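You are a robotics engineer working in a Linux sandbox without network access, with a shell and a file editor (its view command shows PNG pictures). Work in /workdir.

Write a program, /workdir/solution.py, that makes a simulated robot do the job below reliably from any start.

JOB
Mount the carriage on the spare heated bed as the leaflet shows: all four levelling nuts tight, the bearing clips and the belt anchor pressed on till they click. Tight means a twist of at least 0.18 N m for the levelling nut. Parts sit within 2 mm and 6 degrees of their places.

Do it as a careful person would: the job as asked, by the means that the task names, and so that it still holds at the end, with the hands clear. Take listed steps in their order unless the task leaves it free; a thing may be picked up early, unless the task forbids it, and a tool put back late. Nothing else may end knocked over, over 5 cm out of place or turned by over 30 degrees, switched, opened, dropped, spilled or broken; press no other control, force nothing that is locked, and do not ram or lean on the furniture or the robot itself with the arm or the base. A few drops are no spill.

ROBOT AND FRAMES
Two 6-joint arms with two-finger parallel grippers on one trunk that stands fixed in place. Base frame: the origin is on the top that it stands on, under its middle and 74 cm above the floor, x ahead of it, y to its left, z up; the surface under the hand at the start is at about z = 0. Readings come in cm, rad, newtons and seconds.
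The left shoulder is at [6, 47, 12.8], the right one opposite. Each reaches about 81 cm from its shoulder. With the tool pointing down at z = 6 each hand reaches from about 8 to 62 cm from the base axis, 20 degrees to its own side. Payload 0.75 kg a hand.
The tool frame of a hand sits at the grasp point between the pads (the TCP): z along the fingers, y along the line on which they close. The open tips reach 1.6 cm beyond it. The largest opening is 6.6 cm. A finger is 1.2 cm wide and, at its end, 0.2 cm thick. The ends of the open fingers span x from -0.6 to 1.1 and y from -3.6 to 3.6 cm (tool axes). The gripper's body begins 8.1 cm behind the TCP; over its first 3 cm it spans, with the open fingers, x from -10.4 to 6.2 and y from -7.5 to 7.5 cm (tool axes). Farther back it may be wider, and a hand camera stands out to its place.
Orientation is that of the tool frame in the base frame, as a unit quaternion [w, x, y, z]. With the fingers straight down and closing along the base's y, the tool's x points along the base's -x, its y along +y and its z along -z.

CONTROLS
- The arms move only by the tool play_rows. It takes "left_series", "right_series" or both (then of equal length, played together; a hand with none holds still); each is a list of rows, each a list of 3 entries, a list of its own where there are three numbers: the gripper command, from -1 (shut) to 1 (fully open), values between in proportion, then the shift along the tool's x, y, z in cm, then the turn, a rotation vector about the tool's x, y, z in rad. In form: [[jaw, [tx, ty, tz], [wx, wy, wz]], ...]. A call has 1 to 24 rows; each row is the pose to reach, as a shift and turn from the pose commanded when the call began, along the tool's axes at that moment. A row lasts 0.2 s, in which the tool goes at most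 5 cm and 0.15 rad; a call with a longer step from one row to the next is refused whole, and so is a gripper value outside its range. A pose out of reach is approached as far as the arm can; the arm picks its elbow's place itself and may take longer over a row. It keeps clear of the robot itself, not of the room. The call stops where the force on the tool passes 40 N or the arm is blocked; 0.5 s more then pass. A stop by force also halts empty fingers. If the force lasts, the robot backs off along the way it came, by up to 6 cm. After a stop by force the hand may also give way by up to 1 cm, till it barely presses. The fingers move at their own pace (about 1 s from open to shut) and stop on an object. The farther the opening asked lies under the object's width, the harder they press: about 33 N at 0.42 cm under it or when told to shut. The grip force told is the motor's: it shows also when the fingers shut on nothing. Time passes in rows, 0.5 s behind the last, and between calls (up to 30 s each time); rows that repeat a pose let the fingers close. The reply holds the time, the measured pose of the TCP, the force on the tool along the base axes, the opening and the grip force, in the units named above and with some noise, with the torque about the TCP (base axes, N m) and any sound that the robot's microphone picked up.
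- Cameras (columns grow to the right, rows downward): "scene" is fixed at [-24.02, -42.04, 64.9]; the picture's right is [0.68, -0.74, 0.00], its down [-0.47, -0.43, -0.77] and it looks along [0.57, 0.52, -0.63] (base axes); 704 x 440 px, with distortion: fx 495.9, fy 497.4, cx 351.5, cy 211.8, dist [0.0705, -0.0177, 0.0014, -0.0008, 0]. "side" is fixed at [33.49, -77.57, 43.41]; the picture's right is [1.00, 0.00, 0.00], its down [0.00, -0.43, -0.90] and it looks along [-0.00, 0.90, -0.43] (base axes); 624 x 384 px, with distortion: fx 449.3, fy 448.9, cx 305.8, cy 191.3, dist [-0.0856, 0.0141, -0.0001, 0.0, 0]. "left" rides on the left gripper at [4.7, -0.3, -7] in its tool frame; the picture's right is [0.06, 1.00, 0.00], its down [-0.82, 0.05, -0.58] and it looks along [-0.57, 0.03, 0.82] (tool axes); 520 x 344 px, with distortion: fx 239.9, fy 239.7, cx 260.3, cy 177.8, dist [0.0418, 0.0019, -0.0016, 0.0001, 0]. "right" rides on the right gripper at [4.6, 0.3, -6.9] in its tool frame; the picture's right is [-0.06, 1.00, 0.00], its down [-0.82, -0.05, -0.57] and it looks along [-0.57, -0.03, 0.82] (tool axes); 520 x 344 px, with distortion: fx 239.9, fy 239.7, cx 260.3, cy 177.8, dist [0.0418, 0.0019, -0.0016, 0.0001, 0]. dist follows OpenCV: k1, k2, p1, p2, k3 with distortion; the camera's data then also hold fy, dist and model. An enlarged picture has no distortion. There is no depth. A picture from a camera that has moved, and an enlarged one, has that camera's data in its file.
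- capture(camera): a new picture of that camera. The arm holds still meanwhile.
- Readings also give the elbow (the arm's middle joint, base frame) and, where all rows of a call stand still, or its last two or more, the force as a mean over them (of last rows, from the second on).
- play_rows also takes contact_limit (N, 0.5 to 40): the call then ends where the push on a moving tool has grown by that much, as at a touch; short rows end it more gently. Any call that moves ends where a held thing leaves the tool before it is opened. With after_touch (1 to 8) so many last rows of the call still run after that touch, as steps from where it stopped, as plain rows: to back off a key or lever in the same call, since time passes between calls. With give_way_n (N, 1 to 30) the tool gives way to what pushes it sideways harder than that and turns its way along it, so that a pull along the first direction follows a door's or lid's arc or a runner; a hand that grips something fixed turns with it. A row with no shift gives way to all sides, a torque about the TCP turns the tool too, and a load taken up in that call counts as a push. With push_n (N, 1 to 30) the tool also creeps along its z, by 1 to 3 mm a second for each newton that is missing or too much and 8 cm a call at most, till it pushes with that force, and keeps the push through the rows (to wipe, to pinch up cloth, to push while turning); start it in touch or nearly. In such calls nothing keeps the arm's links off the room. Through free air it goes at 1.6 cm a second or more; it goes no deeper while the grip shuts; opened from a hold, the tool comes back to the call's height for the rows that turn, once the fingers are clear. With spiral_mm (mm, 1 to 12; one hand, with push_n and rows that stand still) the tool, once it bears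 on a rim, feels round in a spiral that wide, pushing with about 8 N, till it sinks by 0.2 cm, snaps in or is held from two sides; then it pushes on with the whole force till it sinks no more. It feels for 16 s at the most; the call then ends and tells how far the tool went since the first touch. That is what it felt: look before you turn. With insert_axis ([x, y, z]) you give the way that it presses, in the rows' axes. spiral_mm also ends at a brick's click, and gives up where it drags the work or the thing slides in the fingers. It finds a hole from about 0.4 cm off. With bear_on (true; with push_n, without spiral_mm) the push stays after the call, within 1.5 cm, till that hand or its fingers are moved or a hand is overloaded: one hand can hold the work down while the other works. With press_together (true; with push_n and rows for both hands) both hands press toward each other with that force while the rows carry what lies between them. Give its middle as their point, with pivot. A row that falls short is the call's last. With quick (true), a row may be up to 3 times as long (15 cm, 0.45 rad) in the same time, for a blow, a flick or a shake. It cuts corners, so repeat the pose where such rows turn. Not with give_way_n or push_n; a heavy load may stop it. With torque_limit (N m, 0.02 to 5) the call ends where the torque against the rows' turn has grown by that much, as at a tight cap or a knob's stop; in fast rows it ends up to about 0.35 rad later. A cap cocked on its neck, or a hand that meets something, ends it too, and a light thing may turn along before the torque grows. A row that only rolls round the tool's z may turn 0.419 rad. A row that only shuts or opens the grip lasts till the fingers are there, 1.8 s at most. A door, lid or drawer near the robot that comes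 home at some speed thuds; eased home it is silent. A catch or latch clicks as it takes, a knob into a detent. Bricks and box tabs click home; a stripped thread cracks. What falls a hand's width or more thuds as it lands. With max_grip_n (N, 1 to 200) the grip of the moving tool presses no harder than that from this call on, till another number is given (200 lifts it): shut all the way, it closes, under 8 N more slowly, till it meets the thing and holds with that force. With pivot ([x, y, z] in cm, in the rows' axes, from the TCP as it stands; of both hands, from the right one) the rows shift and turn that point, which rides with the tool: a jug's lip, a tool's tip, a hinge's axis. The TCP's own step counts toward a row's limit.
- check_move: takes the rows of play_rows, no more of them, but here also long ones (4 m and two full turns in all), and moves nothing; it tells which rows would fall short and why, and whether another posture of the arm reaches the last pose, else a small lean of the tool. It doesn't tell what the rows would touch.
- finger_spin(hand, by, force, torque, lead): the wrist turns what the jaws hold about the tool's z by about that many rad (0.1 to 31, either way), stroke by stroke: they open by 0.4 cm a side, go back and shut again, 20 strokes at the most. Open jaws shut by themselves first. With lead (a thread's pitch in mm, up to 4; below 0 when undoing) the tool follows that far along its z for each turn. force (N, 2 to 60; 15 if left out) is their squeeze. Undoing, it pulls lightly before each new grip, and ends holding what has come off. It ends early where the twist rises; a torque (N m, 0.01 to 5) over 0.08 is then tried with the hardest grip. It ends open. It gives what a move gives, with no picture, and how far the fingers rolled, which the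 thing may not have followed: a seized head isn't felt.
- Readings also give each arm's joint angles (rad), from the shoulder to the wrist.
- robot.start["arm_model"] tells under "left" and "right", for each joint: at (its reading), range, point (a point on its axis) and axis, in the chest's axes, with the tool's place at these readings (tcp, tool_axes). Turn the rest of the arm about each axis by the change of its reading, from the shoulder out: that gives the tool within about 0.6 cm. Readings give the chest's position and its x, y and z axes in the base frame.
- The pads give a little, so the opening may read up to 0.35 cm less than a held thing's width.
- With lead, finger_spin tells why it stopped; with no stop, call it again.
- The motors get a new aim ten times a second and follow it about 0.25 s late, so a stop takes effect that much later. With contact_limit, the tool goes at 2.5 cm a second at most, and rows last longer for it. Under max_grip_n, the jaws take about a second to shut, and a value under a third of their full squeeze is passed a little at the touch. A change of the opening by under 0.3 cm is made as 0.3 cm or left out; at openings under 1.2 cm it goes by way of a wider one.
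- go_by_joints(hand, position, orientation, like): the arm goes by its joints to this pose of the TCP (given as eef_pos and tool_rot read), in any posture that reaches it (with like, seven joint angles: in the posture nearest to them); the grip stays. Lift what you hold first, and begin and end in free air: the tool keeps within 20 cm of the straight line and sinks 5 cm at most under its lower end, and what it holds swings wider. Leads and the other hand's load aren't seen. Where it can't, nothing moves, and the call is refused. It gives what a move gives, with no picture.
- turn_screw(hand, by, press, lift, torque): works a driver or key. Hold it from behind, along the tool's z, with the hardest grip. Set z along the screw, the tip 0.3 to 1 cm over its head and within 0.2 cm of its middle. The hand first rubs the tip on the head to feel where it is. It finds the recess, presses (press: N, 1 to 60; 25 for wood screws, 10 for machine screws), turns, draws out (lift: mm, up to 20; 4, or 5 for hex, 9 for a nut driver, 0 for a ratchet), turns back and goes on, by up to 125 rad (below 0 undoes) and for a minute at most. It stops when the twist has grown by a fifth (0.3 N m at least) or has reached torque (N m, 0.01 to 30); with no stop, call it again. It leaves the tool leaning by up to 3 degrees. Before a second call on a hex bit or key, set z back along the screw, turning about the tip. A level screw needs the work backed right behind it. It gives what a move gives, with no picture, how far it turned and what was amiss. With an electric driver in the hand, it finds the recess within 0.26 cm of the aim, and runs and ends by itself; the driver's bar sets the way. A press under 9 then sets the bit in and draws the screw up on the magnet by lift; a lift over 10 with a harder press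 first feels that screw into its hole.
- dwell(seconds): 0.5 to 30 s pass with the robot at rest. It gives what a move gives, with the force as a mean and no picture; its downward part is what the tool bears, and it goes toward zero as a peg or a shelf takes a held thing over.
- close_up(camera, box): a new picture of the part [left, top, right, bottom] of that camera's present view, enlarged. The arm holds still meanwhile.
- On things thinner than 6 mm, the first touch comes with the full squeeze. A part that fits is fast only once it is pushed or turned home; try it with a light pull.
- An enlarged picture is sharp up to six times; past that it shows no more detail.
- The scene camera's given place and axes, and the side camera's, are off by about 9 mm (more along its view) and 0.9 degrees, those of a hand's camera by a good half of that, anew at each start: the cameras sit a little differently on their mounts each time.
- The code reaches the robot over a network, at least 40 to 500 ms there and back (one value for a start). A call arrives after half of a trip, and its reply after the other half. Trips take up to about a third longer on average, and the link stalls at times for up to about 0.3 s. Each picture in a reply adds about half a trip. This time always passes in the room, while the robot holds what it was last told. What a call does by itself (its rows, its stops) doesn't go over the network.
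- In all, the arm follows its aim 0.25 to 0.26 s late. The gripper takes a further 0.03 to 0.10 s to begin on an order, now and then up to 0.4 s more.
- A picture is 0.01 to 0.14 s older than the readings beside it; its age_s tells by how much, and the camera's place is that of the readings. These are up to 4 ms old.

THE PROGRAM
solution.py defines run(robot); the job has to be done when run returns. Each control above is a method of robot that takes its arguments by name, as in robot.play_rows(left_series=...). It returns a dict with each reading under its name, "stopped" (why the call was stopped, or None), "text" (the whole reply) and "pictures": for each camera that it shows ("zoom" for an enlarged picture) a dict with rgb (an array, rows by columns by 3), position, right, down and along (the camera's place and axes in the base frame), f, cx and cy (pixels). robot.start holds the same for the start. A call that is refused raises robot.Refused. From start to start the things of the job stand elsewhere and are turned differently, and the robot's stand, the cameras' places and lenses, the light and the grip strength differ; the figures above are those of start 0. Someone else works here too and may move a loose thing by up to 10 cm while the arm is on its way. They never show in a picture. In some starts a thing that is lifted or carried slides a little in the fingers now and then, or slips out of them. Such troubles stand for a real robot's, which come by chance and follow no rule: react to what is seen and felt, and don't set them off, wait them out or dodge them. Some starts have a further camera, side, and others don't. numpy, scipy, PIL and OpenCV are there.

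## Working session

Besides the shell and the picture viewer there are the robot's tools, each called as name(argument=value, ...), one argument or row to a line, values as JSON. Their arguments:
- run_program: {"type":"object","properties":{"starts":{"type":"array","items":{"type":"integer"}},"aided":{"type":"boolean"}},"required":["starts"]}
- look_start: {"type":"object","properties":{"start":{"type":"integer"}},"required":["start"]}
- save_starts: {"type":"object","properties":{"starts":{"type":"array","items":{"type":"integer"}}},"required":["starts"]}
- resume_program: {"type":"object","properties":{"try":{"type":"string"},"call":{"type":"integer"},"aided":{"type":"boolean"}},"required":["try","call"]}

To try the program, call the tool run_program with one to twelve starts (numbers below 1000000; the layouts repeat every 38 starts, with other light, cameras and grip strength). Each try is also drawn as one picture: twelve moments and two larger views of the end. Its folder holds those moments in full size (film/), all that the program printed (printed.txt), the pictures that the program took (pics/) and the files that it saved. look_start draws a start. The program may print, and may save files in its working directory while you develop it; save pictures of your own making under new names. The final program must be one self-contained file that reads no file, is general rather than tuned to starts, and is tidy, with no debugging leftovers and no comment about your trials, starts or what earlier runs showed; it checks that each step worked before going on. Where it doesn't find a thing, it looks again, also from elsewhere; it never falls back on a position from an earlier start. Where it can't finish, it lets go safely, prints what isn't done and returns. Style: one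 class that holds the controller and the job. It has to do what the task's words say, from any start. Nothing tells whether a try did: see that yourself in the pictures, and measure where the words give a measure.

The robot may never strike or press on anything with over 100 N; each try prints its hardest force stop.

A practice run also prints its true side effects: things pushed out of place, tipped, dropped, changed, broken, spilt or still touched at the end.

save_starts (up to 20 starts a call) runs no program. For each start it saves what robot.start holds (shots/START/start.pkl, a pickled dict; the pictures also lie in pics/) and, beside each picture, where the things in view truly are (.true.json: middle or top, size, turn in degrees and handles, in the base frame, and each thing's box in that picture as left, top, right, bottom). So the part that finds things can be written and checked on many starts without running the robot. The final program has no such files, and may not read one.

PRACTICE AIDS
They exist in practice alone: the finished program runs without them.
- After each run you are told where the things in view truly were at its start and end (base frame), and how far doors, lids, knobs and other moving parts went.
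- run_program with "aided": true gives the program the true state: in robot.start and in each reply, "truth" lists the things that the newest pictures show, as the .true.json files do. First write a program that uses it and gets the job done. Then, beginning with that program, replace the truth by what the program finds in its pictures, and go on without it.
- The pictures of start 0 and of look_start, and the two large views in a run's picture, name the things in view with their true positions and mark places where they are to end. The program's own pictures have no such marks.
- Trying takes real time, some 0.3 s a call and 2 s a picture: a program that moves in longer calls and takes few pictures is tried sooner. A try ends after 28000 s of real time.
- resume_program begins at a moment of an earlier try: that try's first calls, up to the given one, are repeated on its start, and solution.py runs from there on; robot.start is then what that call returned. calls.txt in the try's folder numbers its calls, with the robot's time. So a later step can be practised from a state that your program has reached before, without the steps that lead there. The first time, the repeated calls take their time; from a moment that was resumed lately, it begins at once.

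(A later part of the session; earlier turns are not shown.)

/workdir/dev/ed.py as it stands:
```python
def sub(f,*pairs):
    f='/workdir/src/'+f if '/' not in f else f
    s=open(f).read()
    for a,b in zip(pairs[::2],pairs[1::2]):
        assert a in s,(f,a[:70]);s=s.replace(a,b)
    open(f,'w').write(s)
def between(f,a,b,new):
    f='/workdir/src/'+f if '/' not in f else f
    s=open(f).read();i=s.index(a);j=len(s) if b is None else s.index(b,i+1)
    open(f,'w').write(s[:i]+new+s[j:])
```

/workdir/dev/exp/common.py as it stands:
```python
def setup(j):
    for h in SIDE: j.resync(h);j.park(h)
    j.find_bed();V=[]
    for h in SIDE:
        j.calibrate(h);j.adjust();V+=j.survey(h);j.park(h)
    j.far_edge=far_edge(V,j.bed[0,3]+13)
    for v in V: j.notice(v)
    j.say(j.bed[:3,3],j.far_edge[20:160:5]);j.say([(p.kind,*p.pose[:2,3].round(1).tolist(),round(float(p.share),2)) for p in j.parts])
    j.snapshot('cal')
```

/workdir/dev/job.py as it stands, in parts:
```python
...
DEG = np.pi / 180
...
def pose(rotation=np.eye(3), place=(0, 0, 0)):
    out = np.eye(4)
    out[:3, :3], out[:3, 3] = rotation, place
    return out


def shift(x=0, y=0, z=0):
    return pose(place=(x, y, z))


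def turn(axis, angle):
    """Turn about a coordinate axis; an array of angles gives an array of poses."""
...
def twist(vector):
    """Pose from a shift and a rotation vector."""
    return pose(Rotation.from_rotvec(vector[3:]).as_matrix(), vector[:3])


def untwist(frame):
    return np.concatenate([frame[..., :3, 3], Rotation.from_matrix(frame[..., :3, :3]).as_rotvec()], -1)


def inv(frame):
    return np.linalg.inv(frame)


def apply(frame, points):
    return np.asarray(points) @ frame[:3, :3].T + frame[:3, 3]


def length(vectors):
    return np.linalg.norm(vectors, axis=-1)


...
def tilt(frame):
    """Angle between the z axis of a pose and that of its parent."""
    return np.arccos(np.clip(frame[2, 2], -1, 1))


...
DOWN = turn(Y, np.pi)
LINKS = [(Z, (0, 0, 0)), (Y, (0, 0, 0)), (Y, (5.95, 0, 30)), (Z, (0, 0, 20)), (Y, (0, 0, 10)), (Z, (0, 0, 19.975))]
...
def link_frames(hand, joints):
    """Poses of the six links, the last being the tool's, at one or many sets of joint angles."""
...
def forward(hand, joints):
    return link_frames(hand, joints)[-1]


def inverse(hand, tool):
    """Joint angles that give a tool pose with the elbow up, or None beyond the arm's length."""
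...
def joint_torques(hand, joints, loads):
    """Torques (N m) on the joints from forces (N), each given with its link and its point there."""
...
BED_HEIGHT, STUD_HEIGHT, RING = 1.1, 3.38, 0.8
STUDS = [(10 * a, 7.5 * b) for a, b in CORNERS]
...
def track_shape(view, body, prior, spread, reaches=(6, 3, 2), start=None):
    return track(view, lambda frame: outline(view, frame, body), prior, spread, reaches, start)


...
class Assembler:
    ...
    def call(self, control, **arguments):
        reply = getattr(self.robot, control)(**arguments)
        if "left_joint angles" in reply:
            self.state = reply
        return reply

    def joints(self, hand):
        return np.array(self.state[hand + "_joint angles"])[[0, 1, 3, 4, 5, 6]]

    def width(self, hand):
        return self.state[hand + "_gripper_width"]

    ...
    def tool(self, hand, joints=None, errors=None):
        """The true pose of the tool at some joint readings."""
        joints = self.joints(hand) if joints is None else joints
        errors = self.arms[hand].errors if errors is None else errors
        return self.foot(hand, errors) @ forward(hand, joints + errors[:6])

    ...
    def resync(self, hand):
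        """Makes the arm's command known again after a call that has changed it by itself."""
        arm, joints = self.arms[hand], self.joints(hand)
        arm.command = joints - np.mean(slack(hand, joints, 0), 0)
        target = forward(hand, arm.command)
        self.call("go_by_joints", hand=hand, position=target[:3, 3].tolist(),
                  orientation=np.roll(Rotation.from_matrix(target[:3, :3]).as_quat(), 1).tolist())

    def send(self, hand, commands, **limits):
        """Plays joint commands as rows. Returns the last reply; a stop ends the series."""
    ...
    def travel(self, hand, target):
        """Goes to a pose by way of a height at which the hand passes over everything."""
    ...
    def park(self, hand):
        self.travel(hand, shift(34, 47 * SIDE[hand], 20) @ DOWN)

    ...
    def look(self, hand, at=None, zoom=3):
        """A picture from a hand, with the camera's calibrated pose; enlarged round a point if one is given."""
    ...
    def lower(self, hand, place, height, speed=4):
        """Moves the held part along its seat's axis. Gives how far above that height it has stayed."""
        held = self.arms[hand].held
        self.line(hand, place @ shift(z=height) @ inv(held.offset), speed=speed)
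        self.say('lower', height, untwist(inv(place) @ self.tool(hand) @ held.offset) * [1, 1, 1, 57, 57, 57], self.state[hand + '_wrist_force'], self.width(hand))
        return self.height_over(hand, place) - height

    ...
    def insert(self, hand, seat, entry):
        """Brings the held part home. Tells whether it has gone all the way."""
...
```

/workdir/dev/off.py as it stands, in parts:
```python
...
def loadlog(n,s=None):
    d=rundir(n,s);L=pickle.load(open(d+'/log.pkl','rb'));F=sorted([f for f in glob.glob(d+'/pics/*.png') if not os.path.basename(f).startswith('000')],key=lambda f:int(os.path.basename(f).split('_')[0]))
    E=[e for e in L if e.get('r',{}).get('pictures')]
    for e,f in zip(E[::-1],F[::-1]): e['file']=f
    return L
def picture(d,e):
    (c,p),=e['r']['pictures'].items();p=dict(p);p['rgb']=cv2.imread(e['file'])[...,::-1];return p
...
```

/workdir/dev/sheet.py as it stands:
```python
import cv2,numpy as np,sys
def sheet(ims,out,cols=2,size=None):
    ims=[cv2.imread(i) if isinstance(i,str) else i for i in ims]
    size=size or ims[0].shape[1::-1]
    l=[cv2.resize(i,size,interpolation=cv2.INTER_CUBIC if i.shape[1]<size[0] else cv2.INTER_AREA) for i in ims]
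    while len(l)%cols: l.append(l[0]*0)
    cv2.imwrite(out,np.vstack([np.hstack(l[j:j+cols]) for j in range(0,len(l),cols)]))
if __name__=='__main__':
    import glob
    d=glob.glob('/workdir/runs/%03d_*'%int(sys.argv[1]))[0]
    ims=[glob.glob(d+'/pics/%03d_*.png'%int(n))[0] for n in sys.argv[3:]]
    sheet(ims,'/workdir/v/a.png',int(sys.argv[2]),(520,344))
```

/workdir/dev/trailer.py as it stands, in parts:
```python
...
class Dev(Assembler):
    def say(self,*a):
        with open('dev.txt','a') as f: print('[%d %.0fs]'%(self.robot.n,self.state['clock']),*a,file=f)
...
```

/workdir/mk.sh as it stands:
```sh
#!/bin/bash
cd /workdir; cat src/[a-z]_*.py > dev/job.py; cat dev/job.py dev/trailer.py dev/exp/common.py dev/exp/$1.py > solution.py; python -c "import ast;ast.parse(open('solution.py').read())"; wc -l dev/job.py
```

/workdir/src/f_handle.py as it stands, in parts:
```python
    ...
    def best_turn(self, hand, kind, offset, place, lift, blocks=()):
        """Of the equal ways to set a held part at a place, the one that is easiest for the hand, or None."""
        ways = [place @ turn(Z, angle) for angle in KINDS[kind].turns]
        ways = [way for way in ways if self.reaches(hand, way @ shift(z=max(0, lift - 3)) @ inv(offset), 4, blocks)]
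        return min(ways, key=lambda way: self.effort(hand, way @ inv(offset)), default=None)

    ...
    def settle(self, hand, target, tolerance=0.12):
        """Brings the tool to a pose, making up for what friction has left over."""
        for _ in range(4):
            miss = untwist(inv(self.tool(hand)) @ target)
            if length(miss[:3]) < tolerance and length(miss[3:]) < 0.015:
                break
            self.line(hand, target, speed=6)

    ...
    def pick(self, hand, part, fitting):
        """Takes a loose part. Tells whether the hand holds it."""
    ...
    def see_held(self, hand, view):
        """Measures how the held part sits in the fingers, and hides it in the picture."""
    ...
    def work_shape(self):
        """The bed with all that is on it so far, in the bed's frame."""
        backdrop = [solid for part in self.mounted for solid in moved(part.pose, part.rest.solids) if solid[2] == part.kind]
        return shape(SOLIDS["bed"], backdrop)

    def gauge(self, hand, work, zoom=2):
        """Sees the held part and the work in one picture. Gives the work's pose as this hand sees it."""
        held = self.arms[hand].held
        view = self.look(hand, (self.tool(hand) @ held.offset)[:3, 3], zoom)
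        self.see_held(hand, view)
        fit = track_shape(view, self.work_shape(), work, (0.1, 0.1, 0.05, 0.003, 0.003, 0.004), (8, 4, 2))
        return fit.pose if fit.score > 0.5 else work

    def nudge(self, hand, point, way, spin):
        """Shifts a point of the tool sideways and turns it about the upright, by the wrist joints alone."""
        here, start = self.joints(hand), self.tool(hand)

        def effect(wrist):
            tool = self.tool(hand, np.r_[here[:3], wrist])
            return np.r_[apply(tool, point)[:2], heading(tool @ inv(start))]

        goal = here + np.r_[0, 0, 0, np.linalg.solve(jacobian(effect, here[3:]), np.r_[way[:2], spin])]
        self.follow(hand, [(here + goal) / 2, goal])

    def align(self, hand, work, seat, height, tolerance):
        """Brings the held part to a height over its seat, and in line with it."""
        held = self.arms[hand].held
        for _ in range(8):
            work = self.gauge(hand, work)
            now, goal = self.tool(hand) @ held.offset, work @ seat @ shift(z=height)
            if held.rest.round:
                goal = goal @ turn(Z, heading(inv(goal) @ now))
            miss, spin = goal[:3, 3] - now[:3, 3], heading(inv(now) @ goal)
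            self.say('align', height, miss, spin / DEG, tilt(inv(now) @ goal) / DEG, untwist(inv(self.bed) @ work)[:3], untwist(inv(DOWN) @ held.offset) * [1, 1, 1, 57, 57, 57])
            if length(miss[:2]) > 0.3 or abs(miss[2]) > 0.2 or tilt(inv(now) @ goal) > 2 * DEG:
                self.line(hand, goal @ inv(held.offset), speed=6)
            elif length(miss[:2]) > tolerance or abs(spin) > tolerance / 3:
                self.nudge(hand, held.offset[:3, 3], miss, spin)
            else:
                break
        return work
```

```bash
cd /workdir/dev; cat > t5.py <<'E'
from off import *
L=loadlog(10);h='right'
from scipy.spatial.transform import Rotation as Ro
def qfine(r):
    T=pose(Ro.from_quat(np.roll(r[h+'_tool_rot'],-1)).as_matrix(),r[h+'_eef_pos']);q0=np.array(r[h+'_joint angles'])[[0,1,3,4,5,6]]
    return q0,T
last=None;k=0
for e in L:
    if 'r' in e and 'clock' in e['r']: last=e['r']
    if e.get('tag')=='stair':
        k+=1
        if k>60: break
        q,T=qfine(last);fr=link_frames(h,q);F=np.array(last.get(h+'_mean force',last[h+'_wrist_force']));M=np.array(last[h+'_wrist_torque'])
        ax=np.array([fr[i][:3,LINKS[i][0]] for i in range(6)])
        tau=joint_torques(h,q,[(5,F,(0,0,0))])+ax@M
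        print('%.1f'%e['t'],(e['d']*1000).round().astype(int),((e['q']-e['c'])*1000).round().astype(int),tau,untwist(inv(forward(h,q))@T)*[1,1,1,1000,1000,1000],np.array(last[h+'_elbow'])-fr[2][:3,3])
L=loadlog(9);print([e['r']['pictures'] for e in L if e['name'] in('capture','close_up')][-2:])
E
python t5.py
```

```text
176.6 [0 0 0 0 0 0] [ 2  5  0  2  3 -1] [ 0.03 -1.14 -0.99  0.07 -0.21  0.04] [-0.    0.01 -0.05  1.49 -1.93  0.78] [-0.05 -0.    0.04]
177.5 [2 5 3 2 2 2] [ 1  5  1  0 -1 -3] [ 0.08 -1.04 -0.93  0.02 -0.21 -0.01] [-0.02  0.04 -0.04 -1.9  -1.7   0.96] [-0.01  0.01  0.03]
178.3 [ 3 10  6  4  4  4] [-1  2  5 -2 -4 -5] [ 0.5  -1.4  -1.19  0.18 -0.21  0.01] [-0.03  0.02 -0.02  0.53 -2.39  1.05] [-0.03 -0.03 -0.01]
179.2 [ 5 15  9  6  6  6] [-2  7  3 -3 -1 -2] [ 0.33 -0.45  0.68  0.08  0.66 -0.01] [ 0.01  0.03 -0.01  1.17 -1.6   0.27] [-0.01 -0.02 -0.01]
180.1 [ 6 20 12  8  8  8] [-4  4  0  1 -3 -2] [ 0.1  -1.25 -0.85 -0.04 -0.12 -0.04] [ 0.02  0.02 -0.01  0.82  0.81  1.05] [-0.05  0.03  0.02]
181.0 [ 8 25 15 10 10 10] [-5  4  1  0 -2 -4] [ 0.24 -0.52  0.07  0.06  0.21 -0.04] [ 0.03  0.05 -0.01 -1.1  -0.61  0.84] [0.01 0.04 0.03]
181.9 [ 9 30 18 12 12 12] [-5  6 -2  0  2 -4] [ 0.24 -0.44  0.45  0.05  0.47 -0.01] [-0.01  0.    0.01  0.5  -0.2  -0.31] [-0.02 -0.03 -0.03]
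182.8 [10 35 21 14 14 14] [-4  4 -2  0  1 -5] [-0.68 -0.72 -0.59 -0.29 -0.12 -0.02] [-0.01  0.03  0.02  1.13 -2.11  2.72] [ 0.01 -0.01 -0.04]
183.7 [12 40 24 16 16 16] [-5  8 -5  0  1 -5] [ 0.02 -0.69 -0.15 -0.02  0.12 -0.02] [ 0.03 -0.01  0.02  1.76 -0.6   1.19] [-0.07 -0.    0.04]
184.6 [12 40 24 16 16 16] [-5  8 -5  0  1 -5] [-0.12 -0.46  0.1  -0.1   0.21  0.  ] [ 0.04 -0.01  0.05  1.76 -0.6   1.19] [-0.07 -0.    0.04]
185.5 [10 35 21 14 14 14] [-3 13  4  3  1 -3] [ 0.36 -0.39 -1.    0.12 -0.51 -0.03] [-0.01  0.07  0.    0.04 -2.65 -1.57] [-0.06  0.02 -0.05]
186.4 [ 9 30 18 12 12 12] [-2 18  7  4  2 -1] [-0.1   0.1  -0.04  0.01  0.02  0.02] [ 0.03  0.05  0.03  1.55 -0.67  1.23] [-0.06  0.02  0.04]
187.2 [ 8 25 15 10 10 10] [ 0 23 10  2  2  1] [-0.02  0.43  1.17  0.02  0.74 -0.  ] [ 0.02  0.02  0.01  0.53 -0.82 -0.14] [-0.06  0.02  0.04]
188.1 [ 6 20 12  8  8  8] [ 1 28 13  4 -1  3] [ 0.17  0.57  0.6   0.06  0.28 -0.  ] [-0.02  0.   -0.02  0.48 -1.54 -0.09] [-0.06  0.02  0.04]
189.0 [ 5 15  9  6  6  6] [ 0 33 12  4  1 -7] [-0.11  0.9   1.28  0.03  0.51  0.01] [-0.01  0.05 -0.   -2.17 -0.49  1.17] [-0.03  0.04  0.04]
189.9 [ 3 10  6  4  4  4] [ 1 38 12  5  4 -5] [ 0.17  1.4   1.14  0.1   0.34 -0.  ] [ 0.01  0.01 -0.02  1.74 -3.36  1.52] [-0.03  0.04  0.04]
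190.8 [2 5 3 2 2 2] [ 3 41 11  0  3 -3] [-0.17  1.48  0.68 -0.02 -0.04 -0.  ] [ 0.01 -0.04  0.08  2.84  0.18  1.53] [-0.   -0.   -0.01]
191.7 [0 0 0 0 0 0] [ 4 43 14  2  3 -1] [ 0.47  0.74 -0.11  0.2  -0.32  0.03] [-0.02 -0.05  0.05  0.86 -1.14  1.52] [0.03 0.03 0.03]
192.6 [-2 -5 -3 -2 -2 -2] [ 2 46 12  2  5 -3] [ 0.08  1.6   0.88  0.05 -0.06 -0.01] [0.   0.03 0.01 0.08 0.72 0.06] [-0.02  0.01 -0.02]
193.4 [ -3 -10  -6  -4  -4  -4] [ 2 46 11  4  7 -2] [-0.19  1.93  1.16 -0.09  0.02  0.01] [ 0.01 -0.02 -0.02  0.63  0.98 -0.05] [-0.01  0.03 -0.04]
194.4 [ -5 -15  -9  -6  -6  -6] [ 4 47 11  2  7  0] [0.14 1.79 1.1  0.09 0.11 0.04] [-0.06 -0.04  0.01 -0.91 -0.63  1.01] [ 0.03  0.01 -0.01]
195.3 [ -6 -20 -12  -8  -8  -8] [ 3 45 14  3  2  0] [ 0.32  1.02  0.1   0.18 -0.3  -0.  ] [-0.06 -0.01  0.02  0.58  0.01  1.26] [ 0.04  0.06 -0.05]
196.3 [ -8 -25 -15 -10 -10 -10] [ 1 47 10  3  4  0] [ 0.36  1.18  0.04  0.16 -0.47  0.03] [ 0.01  0.01  0.01 -0.89 -2.35 -0.3 ] [-0.   -0.03 -0.02]
197.2 [ -9 -30 -18 -12 -12 -12] [ 2 45 13  1  5  0] [ 0.23  1.5   0.67  0.04 -0.09  0.  ] [-0.03 -0.03  0.01  0.21 -1.73  2.02] [-0.03  0.    0.04]
198.2 [-10 -35 -21 -14 -14 -14] [ 3 43 12  3  1  1] [ 0.26  1.7   0.49  0.14 -0.3  -0.02] [-0.   -0.02  0.03  1.99  0.52  1.86] [ 0.01  0.03 -0.01]
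199.0 [-12 -40 -24 -16 -16 -16] [ 2 46 12  0  3  3] [-0.01  1.78  0.95  0.09 -0.11  0.04] [0.02 0.02 0.05 0.04 0.9  1.14] [ 0.   -0.01 -0.04]
199.9 [-14 -45 -27 -18 -18 -18] [ 2 46 10  2  7  3] [-0.32  1.33  0.94 -0.13  0.14  0.05] [-0.01 -0.01  0.01  0.47 -1.54  0.89] [ 0.03  0.01 -0.05]
200.9 [-15 -50 -30 -20 -20 -20] [ 0 42 13  4  2  1] [ 0.19  0.82 -0.58  0.13 -0.74  0.03] [-0.02  0.06 -0.01 -0.39 -0.73  1.88] [-0.06  0.02 -0.03]
201.8 [-16 -55 -33 -22 -22 -22] [ 2 46 12  3  4 -5] [0.59 1.98 1.37 0.3  0.17 0.02] [-0.03 -0.03  0.01 -1.71  0.61 -0.16] [ 0.05 -0.06  0.02]
202.6 [-18 -60 -36 -24 -24 -24] [ 1 38 15  5 -1 -5] [ 0.21  0.18 -1.46  0.08 -1.17  0.02] [-0.02 -0.02  0.   -1.43  0.63 -0.28] [ 0.05  0.04 -0.02]
203.5 [-18 -60 -36 -24 -24 -24] [ 1 38 15  5 -1 -5] [-0.01 -0.05 -1.46 -0.04 -1.1  -0.01] [-0.03 -0.03 -0.02 -0.8  -1.27 -0.33] [ 0.03 -0.04 -0.02]
204.4 [-16 -55 -33 -22 -22 -22] [ 0 32 12  3 -3 -2] [-0.1   0.4  -0.68 -0.02 -0.72  0.01] [-0.04 -0.03  0.01 -1.78 -1.09  2.94] [ 0.04 -0.02 -0.04]
205.5 [-15 -50 -30 -20 -20 -20] [-2 27  9 -1  2 -2] [-0.73  0.55 -0.   -0.33 -0.3  -0.03] [-0.02  0.   -0.03  2.04 -1.29  1.07] [-0.05 -0.04 -0.04]
206.5 [-14 -45 -27 -18 -18 -18] [-1 22  6  2  0 -4] [ 0.   -0.39 -1.57 -0.07 -1.06 -0.02] [-0.05 -0.03 -0.02 -0.49 -1.69  1.97] [-0.02 -0.05 -0.04]
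207.4 [-12 -40 -24 -16 -16 -16] [-2 17  5  0 -2 -3] [-0.18 -0.75 -1.64 -0.15 -1.03 -0.04] [-0.05 -0.01 -0.04 -1.33 -3.46  0.05] [ 0.01  0.05 -0.03]
208.3 [-10 -35 -21 -14 -14 -14] [-3 12  2  2 -2 -5] [ 0.19 -0.19 -0.21  0.07 -0.18 -0.02] [ 0.03  0.04 -0.02  1.09 -0.74 -1.09] [ 0.01  0.05 -0.03]
209.2 [ -9 -30 -18 -12 -12 -12] [-1  7  2  0  1 -3] [ 0.09 -0.56 -0.03  0.03  0.14 -0.  ] [-0.04 -0.01 -0.03 -0.44 -0.86 -1.05] [-0.03 -0.01 -0.03]
210.1 [ -8 -25 -15 -10 -10 -10] [ 0  2  3 -2 -1 -3] [ 0.13 -1.   -1.06  0.   -0.38 -0.  ] [-0.03 -0.05  0.01  1.01 -1.24 -1.04] [ 0.01 -0.02 -0.03]
210.9 [ -6 -20 -12  -8  -8  -8] [-2  5  2 -3  1 -4] [-0.02 -0.53 -0.02 -0.01  0.15  0.01] [-0.05  0.05 -0.04 -2.19 -2.57  0.47] [-0.07  0.01  0.02]
211.9 [ -5 -15  -9  -6  -6  -6] [-2  7  0 -3  2 -6] [ 0.04 -0.4   0.51 -0.02  0.49 -0.02] [ 0.04  0.02  0.   -1.26 -1.15  1.02] [ 0.01 -0.04 -0.05]
212.7 [ -3 -10  -6  -4  -4  -4] [-2  6  1 -1  2 -6] [-0.26 -0.15  0.61 -0.12  0.45 -0.04] [-0.04  0.02 -0.06  0.59 -2.31  0.04] [-0.01 -0.04  0.06]
213.6 [-2 -5 -3 -2 -2 -2] [-3  3  0  2  2 -6] [ 0.31 -1.   -0.63  0.08  0.04 -0.  ] [-0.02  0.1  -0.04 -2.46 -2.89 -0.61] [-0.02  0.02 -0.01]
214.5 [0 0 0 0 0 0] [-5  3  0  2  0 -8] [ 0.28 -1.22 -0.85  0.13 -0.08 -0.02] [-0.03  0.07 -0.02 -1.44 -1.37 -1.06] [ 0.04  0.   -0.01]
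215.4 [2 5 3 2 2 2] [ -4   5   1   0  -1 -10] [-0.29 -0.39  0.19 -0.13  0.24  0.  ] [-0.06 -0.   -0.06 -2.08 -1.75  1.06] [-0.01 -0.04  0.02]
216.3 [ 3 10  6  4  4  4] [-4  3 -1 -1  1 -3] [ 0.45 -0.94 -0.61  0.17 -0.15  0.  ] [-0.03 -0.02  0.02  0.7  -0.95  0.08] [-0.    0.   -0.01]
217.2 [15 50 30 20 20 20] [-2  2 -4 -4 -3  0] [-0.4  -0.79 -0.71 -0.19 -0.29 -0.01] [-0.01 -0.01  0.02 -1.44  1.55  0.05] [ 0.02 -0.    0.02]
218.4 [15 50 30 20 20 20] [-2  3 -2 -3 -1  0] [-0.05 -0.85 -0.62 -0.11 -0.18 -0.06] [-0.05 -0.   -0.01 -1.29 -2.63 -0.15] [ 0.02  0.06 -0.06]
219.5 [15 50 30 20 20 20] [-2  3 -2 -3 -1  0] [-0.25 -0.88 -0.63 -0.14 -0.21  0.  ] [-0.02 -0.01  0.03  1.92  0.48 -0.13] [ 0.02  0.06 -0.06]
221.2 [15 50 30 20 20 20] [-2  5  0 -3 -1  0] [-0.15 -0.86 -0.56 -0.1  -0.14 -0.01] [-0.01 -0.   -0.06 -0.74 -1.04 -0.15] [-0.    0.02 -0.02]
223.9 [15 50 30 20 20 20] [-1  5  0 -3  0  0] [-0.07 -0.67 -0.33 -0.13 -0.03 -0.03] [-0.03  0.01  0.03  0.59 -1.25  0.88] [ 0.02  0.01 -0.02]
228.6 [15 50 30 20 20 20] [-1  7  2 -3  0  2] [-0.05 -0.49 -0.02 -0.1   0.17 -0.03] [-0.02  0.03 -0.05 -0.77 -0.26 -1.16] [ 0.   -0.03  0.02]
237.2 [15 50 30 20 20 20] [-1  9  3  1  0  2] [-0.05 -0.35 -0.01 -0.07  0.12  0.01] [ 0.04  0.01 -0.01  1.64 -0.36 -0.33] [-0.03  0.03 -0.03]
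238.3 [-15 -50 -30 -20 -20 -20] [ 3 53  0  4 16  5] [-0.46  1.06  0.83 -0.1   0.27  0.03] [-0.01 -0.02 -0.03 -0.88 -1.13  0.57] [-0.02 -0.03 -0.  ]
239.5 [-15 -50 -30 -20 -20 -20] [ 3 51 -3  2 16  5] [0.24 1.56 0.99 0.13 0.14 0.01] [-0.02 -0.    0.02  1.06  0.4   0.88] [ 0.    0.01 -0.04]
240.7 [-15 -50 -30 -20 -20 -20] [ 3 51 -5  2 16  5] [ 0.12  1.36  0.7   0.1  -0.04  0.04] [-0.01 -0.01 -0.    0.74 -0.36  0.85] [0.01 0.03 0.06]
242.3 [-15 -50 -30 -20 -20 -20] [ 3 49 -7  2 16  5] [ 0.12  1.24  0.52  0.07 -0.11 -0.03] [-0.01 -0.02  0.07 -1.16  1.91  0.85] [0.03 0.07 0.02]
245.0 [-15 -50 -30 -20 -20 -20] [ 1 49 -8  2 16  5] [ 0.13  1.11  0.34  0.06 -0.18 -0.01] [ 0.    0.03 -0.02  0.38 -1.01 -1.24] [-0.01 -0.02  0.03]
249.8 [-15 -50 -30 -20 -20 -20] [  1  46 -10   2  16   5] [ 0.1   0.82  0.01  0.05 -0.34  0.02] [-0.01  0.03  0.02 -0.43  0.25 -1.31] [ 0.02  0.04 -0.03]
258.5 [-15 -50 -30 -20 -20 -20] [  1  42 -12   2  14   3] [ 0.07  0.5  -0.27  0.03 -0.44 -0.  ] [ 0.03 -0.01  0.06  0.83  2.24  0.55] [-0.03  0.03 -0.05]
265.8 [0 0 0 0 0 0] [ 1 50 -5 -2 10  1] [ 0.18 -0.97 -3.01  0.09 -2.77 -0.03] [-0.01  0.03  0.05 -1.96  1.24  0.77] [-0.02  0.01 -0.06]
[{'zoom': {'position': array([39.16, -4.73, 13.74]), 'right': array([-0.81,  0.59, -0.02]), 'down': array([0.48, 0.67, 0.57]), 'along': array([ 0.35,  0.45, -0.82]), 'f': 486.3, 'cx': 246.9, 'cy': 232.4, 'age_s': 0.042}}, {'right': {'position': array([39.17, -4.65, 13.89]), 'right': array([-0.79,  0.61, -0.03]), 'down': array([0.49, 0.67, 0.57]), 'along': array([ 0.37,  0.43, -0.82]), 'f': 239.9, 'cx': 260.3, 'cy': 177.8, 'fy': 239.7, 'dist': array([ 0.04,  0.  , -0.  ,  0.  ,  0.  ]), 'model': 'radial', 'age_s': 0.025}}]
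```

```bash
cd /workdir; cat > dev/exp/e4.py <<'E'
RESUME='/workdir/runs/009_start0/snap_cal.pkl'
def experiment(j):
    h='right';arm=j.arms[h]
    j.travel(h,shift(27,-2,12)@turn(Z,.7)@DOWN)
    T0=forward(h,arm.command)
    def rep(tag):
        d=untwist(inv(forward(h,arm.command))@forward(h,j.joints(h)))
        j.say(tag,((j.joints(h)-arm.command)*1000).round().astype(int),np.array(j.state[h+'_eef_pos'])-forward(h,arm.command)[:3,3])
    def go(*zs):
        j.send(h,[inverse(h,shift(z=z)@T0) for z in zs]);rep(str(np.round(zs,2).tolist())[-40:])
    def dw(): j.call('dwell',seconds=6);rep('  dwell')
    go(-2.5,-5);go(-2.5,0);dw();go(0);dw();go(0.01);go(0.02);go(0,0,0)
    go(-2.5,-5);go(*np.linspace(-4.5,0,10));dw()
    go(-2.5,-5);go(-2.5,0,0,0,0);dw()
    go(-4);go(0);dw()
    go(-4);go(-2);go(0);dw()
    go(-4);go(-1);go(-.5);go(0);dw()
    go(-4);go(-1,-.5,-.2,-.1,0);dw()
    go(4);go(0);dw()
    go(4);go(2);go(0);dw()
    go(4);go(3,2,1,.5,.2,.1,0);dw()
    go(4);go(0,0,0,0);dw()
    for z in np.arange(-.1,-1.51,-.1): go(z)
E
./mk.sh e4
```

```text
1175 dev/job.py
```

resume_program(
  try="runs/009_start0",
  call=75,
)

```text
start 0: the program ran to its end; ended at 303 s after 60 calls; force stops 0; side effects: none; picture: runs/011_start0/film.png
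truly, at the start (base frame, cm): bed carriage middle [35.9, 36.7, 1.9], turned 180.0 degrees; silicone spacer middle [19.2, -1.1, 0.9], turned 89.0 degrees; linear bearing middle [22.8, -21.1, 0.7], turned 86.0 degrees; silicone spacer middle [45.9, -17.6, 0.9], turned 175.0 degrees; linear bearing middle [41.6, -12.2, 0.7], turned 26.0 degrees; silicone spacer middle [8.8, -14.0, 0.9], turned -115.0 degrees; linear bearing middle [48.3, 18.5, 0.7], turned -29.0 degrees; silicone spacer middle [23.2, -14.0, 0.9], turned -141.0 degrees; linear bearing middle [55.9, -11.7, 0.7], turned 67.0 degrees; levelling nut middle [48.4, 0.2, 0.5], turned -101.0 degrees; levelling nut middle [21.1, -31.1, 0.5], turned 8.0 degrees; levelling nut middle [54.4, -17.6, 0.5], turned 127.0 degrees; levelling nut middle [46.4, -23.8, 0.5], turned -53.0 degrees; bearing clip middle [17.3, 3.2, 1.0], turned -65.0 degrees; bearing clip middle [22.3, -7.3, 1.0], turned -76.0 degrees; bearing clip middle [19.1, -16.5, 1.0], turned -76.0 degrees
truly, at the end (base frame, cm): bed carriage middle [35.9, 36.7, 1.9], turned 180.0 degrees; silicone spacer middle [19.2, -1.1, 0.9], turned 89.0 degrees; linear bearing middle [22.8, -21.1, 0.7], turned 86.0 degrees; silicone spacer middle [45.9, -17.6, 0.9], turned 175.0 degrees; linear bearing middle [41.6, -12.2, 0.7], turned 26.0 degrees; silicone spacer middle [8.8, -14.0, 0.9], turned -115.0 degrees; linear bearing middle [48.3, 18.5, 0.7], turned -29.0 degrees; silicone spacer middle [23.2, -14.0, 0.9], turned -141.0 degrees; linear bearing middle [55.9, -11.7, 0.7], turned 67.0 degrees; levelling nut middle [48.4, 0.2, 0.5], turned -101.0 degrees; levelling nut middle [21.1, -31.1, 0.5], turned 8.0 degrees; levelling nut middle [54.4, -17.6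, 0.5], turned 127.0 degrees; levelling nut middle [46.4, -23.8, 0.5], turned -53.0 degrees; bearing clip middle [17.3, 3.2, 1.0], turned -65.0 degrees; bearing clip middle [22.3, -7.3, 1.0], turned -76.0 degrees; bearing clip middle [19.1, -16.5, 1.0], turned -76.0 degrees
press None stops None
```

```bash
cd /workdir; cat runs/011*/dev.txt
```

```text
[79 177s] [-2.5, -5.0] [ 0  0 -1  4  9  1] [-0.15 -0.1  -0.  ]
[80 178s] [-2.5, 0.0] [-1 37 19  2 -8  2] [-0.15 -0.31 -2.43]
[81 184s]   dwell [-1 35 10  2 -3  2] [-0.05 -0.24 -2.07]
[82 185s] [0] [-1 34 10  2 -3  2] [-0.05 -0.24 -2.04]
[83 192s]   dwell [-1 32  9  2 -3  2] [-0.04 -0.22 -1.85]
[84 193s] [0.01] [-1 32  9  2 -3  2] [-0.04 -0.21 -1.84]
[85 194s] [0.02] [-1 32 10  2 -1  2] [-0.05 -0.24 -1.83]
[86 195s] [0, 0, 0] [-1 32  7  2  0  2] [-0.02 -0.21 -1.76]
[87 196s] [-2.5, -5.0] [-1  9 -9  3  9 -1] [ 0.02  0.04 -0.18]
[88 199s] -3.0, -2.5, -2.0, -1.5, -1.0, -0.5, 0.0] [-1 46 12  2 -1  2] [-0.09 -0.34 -2.66]
[89 206s]   dwell [-1 42  7  0  0  2] [-0.04 -0.23 -2.32]
[90 207s] [-2.5, -5.0] [-1  5 -4  3  9 -1] [-0.05 -0.08 -0.13]
[91 209s] [-2.5, 0.0, 0.0, 0.0, 0.0] [-1 41 19  0 -7  1] [-0.1  -0.45 -2.65]
[92 215s]   dwell [-3 37 16  0 -5  1] [-0.04 -0.38 -2.31]
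[93 216s] [-4] [-1  9  6  2  4 -2] [-0.06 -0.27 -0.66]
[94 217s] [0] [ -3  35  40   0 -20   1] [-0.19 -0.62 -2.97]
[95 224s]   dwell [ -3  32  28   0 -12   1] [-0.11 -0.5  -2.43]
[96 225s] [-4] [-1  4  8  2  2 -2] [-0.04 -0.25 -0.45]
[97 226s] [-2] [ -1  20  26   0 -11   0] [-0.13 -0.49 -1.79]
[98 226s] [0] [-3 32 21  0 -8  1] [-0.08 -0.45 -2.23]
[99 233s]   dwell [-1 30 16  0 -5  1] [-0.06 -0.34 -1.94]
[100 234s] [-4] [-1  6 -8  0 11 -2] [ 0.01 -0.07 -0.02]
[101 235s] [-1] [-1 29 18  0 -8  1] [-0.09 -0.38 -1.88]
[102 236s] [-0.5] [-1 30 16  0 -5  1] [-0.09 -0.38 -1.98]
[103 237s] [0] [-1 32 17  0 -5  1] [-0.09 -0.37 -2.15]
[104 243s]   dwell [-1 30 12  0 -3  1] [-0.08 -0.24 -1.87]
[105 244s] [-4] [0 2 4 0 6 1] [-0.1  -0.2  -0.24]
[106 246s] [-1.0, -0.5, -0.2, -0.1, 0.0] [ 0 30 19  0 -7  4] [-0.15 -0.33 -2.04]
[107 253s]   dwell [ 0 28 12  0 -5  4] [-0.12 -0.23 -1.78]
[108 254s] [4] [ -1  37  19  -1 -10   5] [ 0.   -0.08 -2.45]
[109 254s] [0] [ 0 28  7  0  0  1] [-0.11 -0.22 -1.59]
[110 261s]   dwell [ 0 27 14  0 -5  1] [-0.14 -0.25 -1.7 ]
[111 262s] [4] [  0  35  24  -1 -10   5] [-0.08 -0.22 -2.48]
[112 263s] [2] [ 0 33 -6  0  9  3] [ 0.01 -0.02 -1.47]
[113 264s] [0] [ 0 25  3  0  4  1] [-0.1  -0.15 -1.34]
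[114 271s]   dwell [ 0 23  9  0  0  1] [-0.1  -0.21 -1.42]
[115 272s] [4] [-1 33 23 -1 -9  5] [-0.04 -0.18 -2.33]
[116 274s] [3.0, 2.0, 1.0, 0.5, 0.2, 0.1, 0.0] [ 0 23  2  0  2 -1] [-0.04 -0.08 -1.16]
[117 280s]   dwell [ 0 23  5  0  0  1] [-0.08 -0.13 -1.24]
[118 281s] [4] [ -1  31  31  -1 -16   5] [-0.09 -0.26 -2.53]
[119 283s] [0, 0, 0, 0] [ 0 21 14  0 -1 -1] [-0.15 -0.31 -1.5 ]
[120 289s]   dwell [ 0 20 17  0 -3 -1] [-0.18 -0.35 -1.53]
[121 290s] [-0.1] [-1 20 15  0  0 -1] [-0.18 -0.35 -1.43]
[122 291s] [-0.2] [ 0 19 12  0  1 -1] [-0.17 -0.33 -1.33]
[123 292s] [-0.3] [ 0 19 12  0  2 -1] [-0.15 -0.3  -1.23]
[124 293s] [-0.4] [ 0 18  9  0  4 -1] [-0.12 -0.27 -1.12]
[125 294s] [-0.5] [ 0 18  7  0  3 -1] [-0.11 -0.24 -1.03]
[126 295s] [-0.6] [ 0 17  4  0  6  1] [-0.1  -0.22 -0.93]
[127 296s] [-0.7] [ 0 16  2  0  4  1] [-0.09 -0.19 -0.85]
[128 297s] [-0.8] [ 0 16  3  0  2  1] [-0.07 -0.15 -0.85]
[129 298s] [-0.9] [ 0 15  1  0  5  1] [-0.06 -0.14 -0.78]
[130 298s] [-1.0] [ 0 15  0  0  6  1] [-0.06 -0.13 -0.7 ]
[131 299s] [-1.1] [ 0 14 -3  0  6  1] [-0.03 -0.06 -0.6 ]
[132 300s] [-1.2] [ 0 13 -5  0  9  0] [-0.03 -0.06 -0.53]
[133 301s] [-1.3] [ 0 13 -7  0  8  0] [ 0.   -0.01 -0.45]
[134 302s] [-1.4] [ 0 12 -6  0  8  0] [-0.02 -0.06 -0.48]
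[135 303s] [-1.5] [ 0 13 -1  0  5  0] [-0.03 -0.06 -0.56]
```

```bash
cd /workdir; cat > dev/exp/e4.py <<'E'
RESUME='/workdir/runs/009_start0/snap_cal.pkl'
def experiment(j):
    h='right';arm=j.arms[h]
    j.travel(h,shift(38,-2,12)@turn(Z,.95)@DOWN)
    T0=forward(h,arm.command);R=turn(Z,.95)
    def go(*ds):
        j.send(h,[inverse(h,shift(*T0[:3,3])@R@twist(np.array(d,float))@inv(R)@pose(T0[:3,:3])) for d in ds])
    def rep(tag):
        j.call('dwell',seconds=.6);s=j.state
        j.say(tag,(j.joints(h)*1000).round().astype(int),(np.array(s[h+'_eef_pos'])-T0[:3,3])@R[:3,:3],np.array(s[h+'_mean force'])@R[:3,:3],np.array(s[h+'_wrist_torque'])@R[:3,:3])
    go(*[[(-1)**k*(1-k/12)*1.2,0,0,0,0,0] for k in range(13) for _ in (0,1)]);j.call('dwell',seconds=20);rep('0')
    for x in list(np.arange(.03,.31,.03))+list(np.arange(.27,-.16,-.03))+[0]: go([x,0,0,0,0,0]);rep('x %.2f'%x)
    for x in list(np.arange(.002,.0201,.002))+list(np.arange(.018,-.005,-.002))+[0]: go([0,0,0,0,0,x]);rep('rz %.3f'%x)
E
./mk.sh e4
```

```text
1175 dev/job.py
```

resume_program(
  try="runs/009_start0",
  call=75,
)

```text
start 0: the program ran to its end; ended at 311 s after 105 calls; force stops 0; side effects: none; picture: runs/012_start0/film.png
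truly, at the start (base frame, cm): bed carriage middle [35.9, 36.7, 1.9], turned 180.0 degrees; silicone spacer middle [19.2, -1.1, 0.9], turned 89.0 degrees; linear bearing middle [22.8, -21.1, 0.7], turned 86.0 degrees; silicone spacer middle [45.9, -17.6, 0.9], turned 175.0 degrees; linear bearing middle [41.6, -12.2, 0.7], turned 26.0 degrees; silicone spacer middle [8.8, -14.0, 0.9], turned -115.0 degrees; linear bearing middle [48.3, 18.5, 0.7], turned -29.0 degrees; silicone spacer middle [23.2, -14.0, 0.9], turned -141.0 degrees; linear bearing middle [55.9, -11.7, 0.7], turned 67.0 degrees; levelling nut middle [48.4, 0.2, 0.5], turned -101.0 degrees; levelling nut middle [21.1, -31.1, 0.5], turned 8.0 degrees; levelling nut middle [54.4, -17.6, 0.5], turned 127.0 degrees; levelling nut middle [46.4, -23.8, 0.5], turned -53.0 degrees; bearing clip middle [17.3, 3.2, 1.0], turned -65.0 degrees; bearing clip middle [22.3, -7.3, 1.0], turned -76.0 degrees; bearing clip middle [19.1, -16.5, 1.0], turned -76.0 degrees
truly, at the end (base frame, cm): bed carriage middle [35.9, 36.7, 1.9], turned 180.0 degrees; silicone spacer middle [19.2, -1.1, 0.9], turned 89.0 degrees; linear bearing middle [22.8, -21.1, 0.7], turned 86.0 degrees; silicone spacer middle [45.9, -17.6, 0.9], turned 175.0 degrees; linear bearing middle [41.6, -12.2, 0.7], turned 26.0 degrees; silicone spacer middle [8.8, -14.0, 0.9], turned -115.0 degrees; linear bearing middle [48.3, 18.5, 0.7], turned -29.0 degrees; silicone spacer middle [23.2, -14.0, 0.9], turned -141.0 degrees; linear bearing middle [55.9, -11.7, 0.7], turned 67.0 degrees; levelling nut middle [48.4, 0.2, 0.5], turned -101.0 degrees; levelling nut middle [21.1, -31.1, 0.5], turned 8.0 degrees; levelling nut middle [54.4, -17.6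, 0.5], turned 127.0 degrees; levelling nut middle [46.4, -23.8, 0.5], turned -53.0 degrees; bearing clip middle [17.3, 3.2, 1.0], turned -65.0 degrees; bearing clip middle [22.3, -7.3, 1.0], turned -76.0 degrees; bearing clip middle [19.1, -16.5, 1.0], turned -76.0 degrees
press None stops None
```

```bash
cd /workdir; cat runs/012*/dev.txt
```

```text
[82 204s] 0 [ 960  759  735  -26 1606   94] [-0.14 -0.04 -1.83] [ 1.82 -0.19 -0.19] [ 0.02 -0.02  0.04]
[84 206s] x 0.03 [ 960  759  735  -26 1606   94] [-0.14 -0.04 -1.81] [ 1.64  0.18 -0.12] [0.02 0.02 0.04]
[86 208s] x 0.06 [ 958  759  735  -26 1606   94] [-0.13 -0.05 -1.76] [-5.35  0.14 -2.21] [-0.02 -0.1  -0.01]
[88 210s] x 0.09 [ 960  759  717  -26 1614   94] [ 0.01 -0.04 -1.21] [-9.26 -0.05 -3.19] [ 0.   -0.12  0.  ]
[90 212s] x 0.12 [ 960  759  716  -26 1614   94] [ 0.02 -0.06 -1.18] [-7.29 -0.39 -2.31] [ 0.04 -0.01  0.06]
[92 214s] x 0.15 [ 960  759  712  -26 1614   94] [ 0.05 -0.03 -1.13] [-9.72 -0.09 -3.25] [ 0.02 -0.15 -0.01]
[94 217s] x 0.18 [ 958  759  710  -26 1616   94] [ 0.07 -0.04 -1.1 ] [-8.17  0.2  -2.47] [ 0.05 -0.15  0.02]
[96 219s] x 0.21 [ 958  761  707  -26 1618   94] [ 0.12 -0.05 -0.98] [-11.43   0.01  -3.3 ] [-0.03 -0.16 -0.01]
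[98 221s] x 0.24 [ 958  761  705  -26 1618   94] [ 0.14 -0.06 -0.96] [-9.28 -0.13 -2.53] [ 0.01 -0.14  0.02]
[100 223s] x 0.27 [ 958  761  703  -26 1620   94] [ 0.14 -0.06 -0.96] [-7.36 -0.09 -1.76] [-0.03 -0.12  0.  ]
[102 225s] x 0.30 [ 958  763  703  -26 1620   94] [ 0.14 -0.06 -0.99] [-0.69  0.14  0.79] [-0.02  0.01  0.01]
[104 228s] x 0.27 [ 958  763  703  -26 1620   94] [ 0.14 -0.08 -1.03] [-0.89  0.23  0.45] [-0.02  0.03 -0.02]
[106 230s] x 0.24 [ 958  763  703  -26 1620   94] [ 0.14 -0.08 -1.06] [-0.87 -0.13  0.38] [0.02 0.06 0.02]
[108 232s] x 0.21 [ 958  763  703  -26 1620   94] [ 0.14 -0.08 -1.07] [-5.04  0.13 -1.27] [-0.   -0.1  -0.01]
[110 234s] x 0.18 [ 958  763  702  -26 1620   94] [ 0.14 -0.09 -1.07] [-4.39 -0.05 -0.88] [ 0.02 -0.07  0.05]
[112 236s] x 0.15 [ 958  764  703  -26 1620   94] [ 0.14 -0.05 -1.11] [ 4.92 -0.09  1.97] [-0.01  0.07  0.  ]
[114 238s] x 0.12 [ 960  764  709  -26 1618   96] [ 0.06 -0.04 -1.26] [6.74 0.27 2.51] [0.   0.2  0.01]
[116 241s] x 0.09 [ 960  764  710  -26 1618   96] [ 0.03 -0.02 -1.3 ] [5.28 0.17 1.83] [-0.02  0.15  0.  ]
[118 243s] x 0.06 [ 960  764  723  -26 1611   96] [-0.04 -0.01 -1.66] [3.13 0.15 0.39] [-0.01 -0.01 -0.02]
[120 245s] x 0.03 [ 960  763  723  -26 1611   96] [-0.04 -0.   -1.65] [ 1.55 -0.11  0.19] [ 0.04  0.03 -0.01]
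[122 247s] x 0.00 [ 960  763  724  -26 1611   96] [-0.04 -0.   -1.68] [ 8.25 -0.06  2.38] [ 0.01  0.14 -0.02]
[124 250s] x -0.03 [ 960  763  733  -26 1607   96] [-0.13  0.   -1.97] [ 9.93 -0.06  2.18] [-0.01  0.17  0.01]
[126 252s] x -0.06 [ 960  763  735  -26 1607   96] [-0.16  0.   -1.98] [8.38 0.03 1.74] [-0.01  0.14 -0.02]
[128 254s] x -0.09 [ 960  761  737  -26 1606   96] [-0.16  0.01 -1.97] [6.71 0.06 1.22] [0.02 0.13 0.01]
[130 256s] x -0.12 [ 960  761  737  -26 1606   96] [-0.17  0.   -1.96] [5.54 0.04 0.94] [ 0.01  0.07 -0.01]
[132 258s] x -0.15 [ 960  761  742  -26 1602   96] [-0.21  0.   -2.05] [10.11  0.17  2.26] [0.03 0.15 0.  ]
[134 261s] x 0.00 [ 960  759  740  -26 1604   96] [-0.2  -0.01 -1.99] [-5.09 -0.11 -3.01] [ 0.03 -0.18  0.  ]
[136 263s] rz 0.002 [ 960  759  735  -26 1607   87] [-0.21 -0.03 -1.8 ] [-6.7   0.03 -3.03] [-0.01 -0.16 -0.02]
[138 265s] rz 0.004 [ 960  759  733  -26 1609   87] [-0.18 -0.03 -1.74] [-5.27 -0.2  -2.3 ] [-0.   -0.1  -0.02]
[140 267s] rz 0.006 [ 960  759  733  -26 1609   87] [-0.18 -0.04 -1.7 ] [-3.6   0.03 -1.99] [-0.04 -0.09 -0.03]
[142 270s] rz 0.008 [ 960  759  731  -26 1609   87] [-0.16 -0.05 -1.64] [-2.66  0.31 -1.42] [ 0.02 -0.07 -0.02]
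[144 272s] rz 0.010 [ 960  757  731  -26 1609   87] [-0.15 -0.04 -1.61] [-0.37 -0.07 -0.72] [ 0.   -0.11 -0.02]
[146 274s] rz 0.012 [ 960  757  738  -26 1604   82] [-0.13 -0.02 -1.81] [8.63 0.19 2.62] [ 0.02  0.15 -0.03]
[148 276s] rz 0.014 [ 960  757  738  -26 1602   82] [-0.14 -0.01 -1.8 ] [ 2.46  0.08 -0.07] [-0.05 -0.01 -0.02]
[150 278s] rz 0.016 [ 960  757  738  -26 1602   82] [-0.15  0.01 -1.79] [5.92 0.03 1.52] [-0.05  0.12  0.03]
[152 280s] rz 0.018 [ 960  757  740  -26 1602   77] [-0.15  0.01 -1.79] [6.09 0.14 1.13] [ 0.01  0.07 -0.05]
[154 283s] rz 0.020 [ 960  756  740  -26 1602   77] [-0.17  0.04 -1.78] [ 5.33 -0.12  0.8 ] [-0.03  0.09 -0.02]
[156 285s] rz 0.018 [ 960  756  740  -26 1602   75] [-0.16  0.03 -1.75] [-3.05  0.17 -1.64] [-0.01 -0.09  0.  ]
[158 287s] rz 0.016 [ 960  756  740  -26 1602   75] [-0.15  0.01 -1.71] [-1.91  0.17 -1.34] [-0.02 -0.05 -0.01]
[160 289s] rz 0.014 [ 960  756  738  -26 1602   75] [-0.13  0.01 -1.66] [-6.46 -0.15 -2.74] [ 0.   -0.09 -0.01]
[162 292s] rz 0.012 [ 960  756  737  -26 1602   75] [-0.11  0.04 -1.59] [-5.03  0.   -2.08] [-0.01 -0.11  0.  ]
[164 294s] rz 0.010 [ 960  756  724  -26 1611   79] [-0.08  0.   -1.27] [-9.75 -0.27 -3.2 ] [-0.02 -0.13  0.02]
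[166 296s] rz 0.008 [ 960  756  723  -24 1613   79] [-0.09 -0.01 -1.23] [-8.01 -0.09 -2.53] [-0.06 -0.15 -0.01]
[168 298s] rz 0.006 [ 960  756  723  -24 1613   79] [-0.07 -0.01 -1.2 ] [-6.19 -0.15 -1.96] [-0.05 -0.11 -0.01]
[170 300s] rz 0.004 [ 960  756  721  -24 1613   79] [-0.07 -0.02 -1.21] [-0.88  0.25  0.13] [-0.02 -0.    0.04]
[172 302s] rz 0.002 [ 960  756  724  -24 1609   84] [-0.05 -0.01 -1.33] [4.14 0.32 1.66] [-0.02  0.08  0.01]
[174 304s] rz 0.000 [ 958  756  726  -24 1609   84] [-0.05 -0.01 -1.35] [2.95 0.11 1.27] [-0.04  0.06  0.  ]
[176 307s] rz -0.002 [ 958  756  726  -24 1609   84] [-0.06 -0.03 -1.37] [ 2.36 -0.03  1.16] [-0.01  0.09  0.01]
[178 309s] rz -0.004 [ 958  756  726  -24 1609   89] [-0.07 -0.04 -1.37] [ 0.81  0.05 -0.09] [-0.05 -0.03  0.02]
[180 311s] rz 0.000 [ 958  756  726  -24 1609   91] [-0.06 -0.03 -1.37] [-0.73  0.06 -0.06] [-0.04 -0.04  0.01]
```

```bash
cd /workdir; python - <<'E'
import sys;sys.path.insert(0,'dev')
from ed import *
between('f_handle.py','    def gauge(','    def nudge(','''    def gauge(self, hand, work, zoom=2):
        """Sees the held part and the work in one picture. Gives the work's pose as this hand sees it."""
        held = self.arms[hand].held
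        view = self.look(hand, (self.tool(hand) @ held.offset)[:3, 3], zoom)
        self.see_held(hand, view)
        fit = track_shape(view, self.work_shape(), self.bed, (0.2, 0.2, 0.07, 0.003, 0.003, 0.004), (8, 4, 2), work)
        return fit.pose if fit.score > 0.5 else work

''')
sub('f_handle.py','for _ in range(8):\n            work = self.gauge','for _ in range(4):\n            work = self.gauge',
"self.say('align', height, miss, spin / DEG, tilt(inv(now) @ goal) / DEG, untwist(inv(self.bed) @ work)[:3], untwist(inv(DOWN) @ held.offset) * [1, 1, 1, 57, 57, 57])",
"self.say('align %.2f' % height, miss, np.array([spin, tilt(inv(now) @ goal)]) / DEG, untwist(inv(self.bed) @ work)[:3], held.offset[:3, 3])")
E
cat > dev/exp/e4.py <<'E'
RESUME='/workdir/runs/009_start0/snap_cal.pkl'
def experiment(j):
    for h,k,key in (('right',0,(45,-17)),('right',1,(22,-14)),('left',2,(18,-1))):
        x,y=sorted(STUDS,key=lambda s:apply(j.bed,(*s,0))@[.1,1,0])[k]
        p=min([p for p in j.parts if p.kind=='spacer'],key=lambda p:length(p.pose[:2,3]-key))
        ok=j.pick(h,p,True);j.say('pick',ok,p.pose[:3,3],j.width(h))
        if not ok: break
        held=j.arms[h].held;entry=STUD_HEIGHT
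        place=j.best_turn(h,held.kind,held.offset,j.bed@shift(x,y),entry);seat=inv(j.bed)@place
        j.travel(h,place@shift(z=entry+1.4)@inv(held.offset))
        work=j.align(h,j.bed,seat,entry+1.4,.3)
        work=j.align(h,work,seat,entry+.6,.1)
        j.lower(h,work@seat,entry+.2);work=j.gauge(h,work)
        j.say('before',untwist(inv(work@seat)@j.tool(h)@held.offset))
        r=j.call('play_rows',**{h+'_series':[[-1,[0,0,0],[0,0,0]]]*3},push_n=5,spiral_mm=3)
        j.say(r['stopped'],{k:v for k,v in r.items() if k not in('pictures','text','truth') and not k.startswith(('left','right','chest'))},r[h+'_wrist_force'],j.width(h))
        work=j.gauge(h,work);j.say('after',untwist(inv(work@seat)@j.tool(h)@held.offset))
        j.call('play_rows',**{h+'_series':[[-.1,[0,0,0],[0,0,0]]]*2})
        j.call('play_rows',**{h+'_series':[[-.1,[0,0,-k],[0,0,0]] for k in (1,2,3,4,5)]})
        j.arms[h].held=None;j.arms[h].opening=3;j.resync(h);j.look(h)
        if k: j.park(h)
E
./mk.sh e4
```

```text
1175 dev/job.py
```

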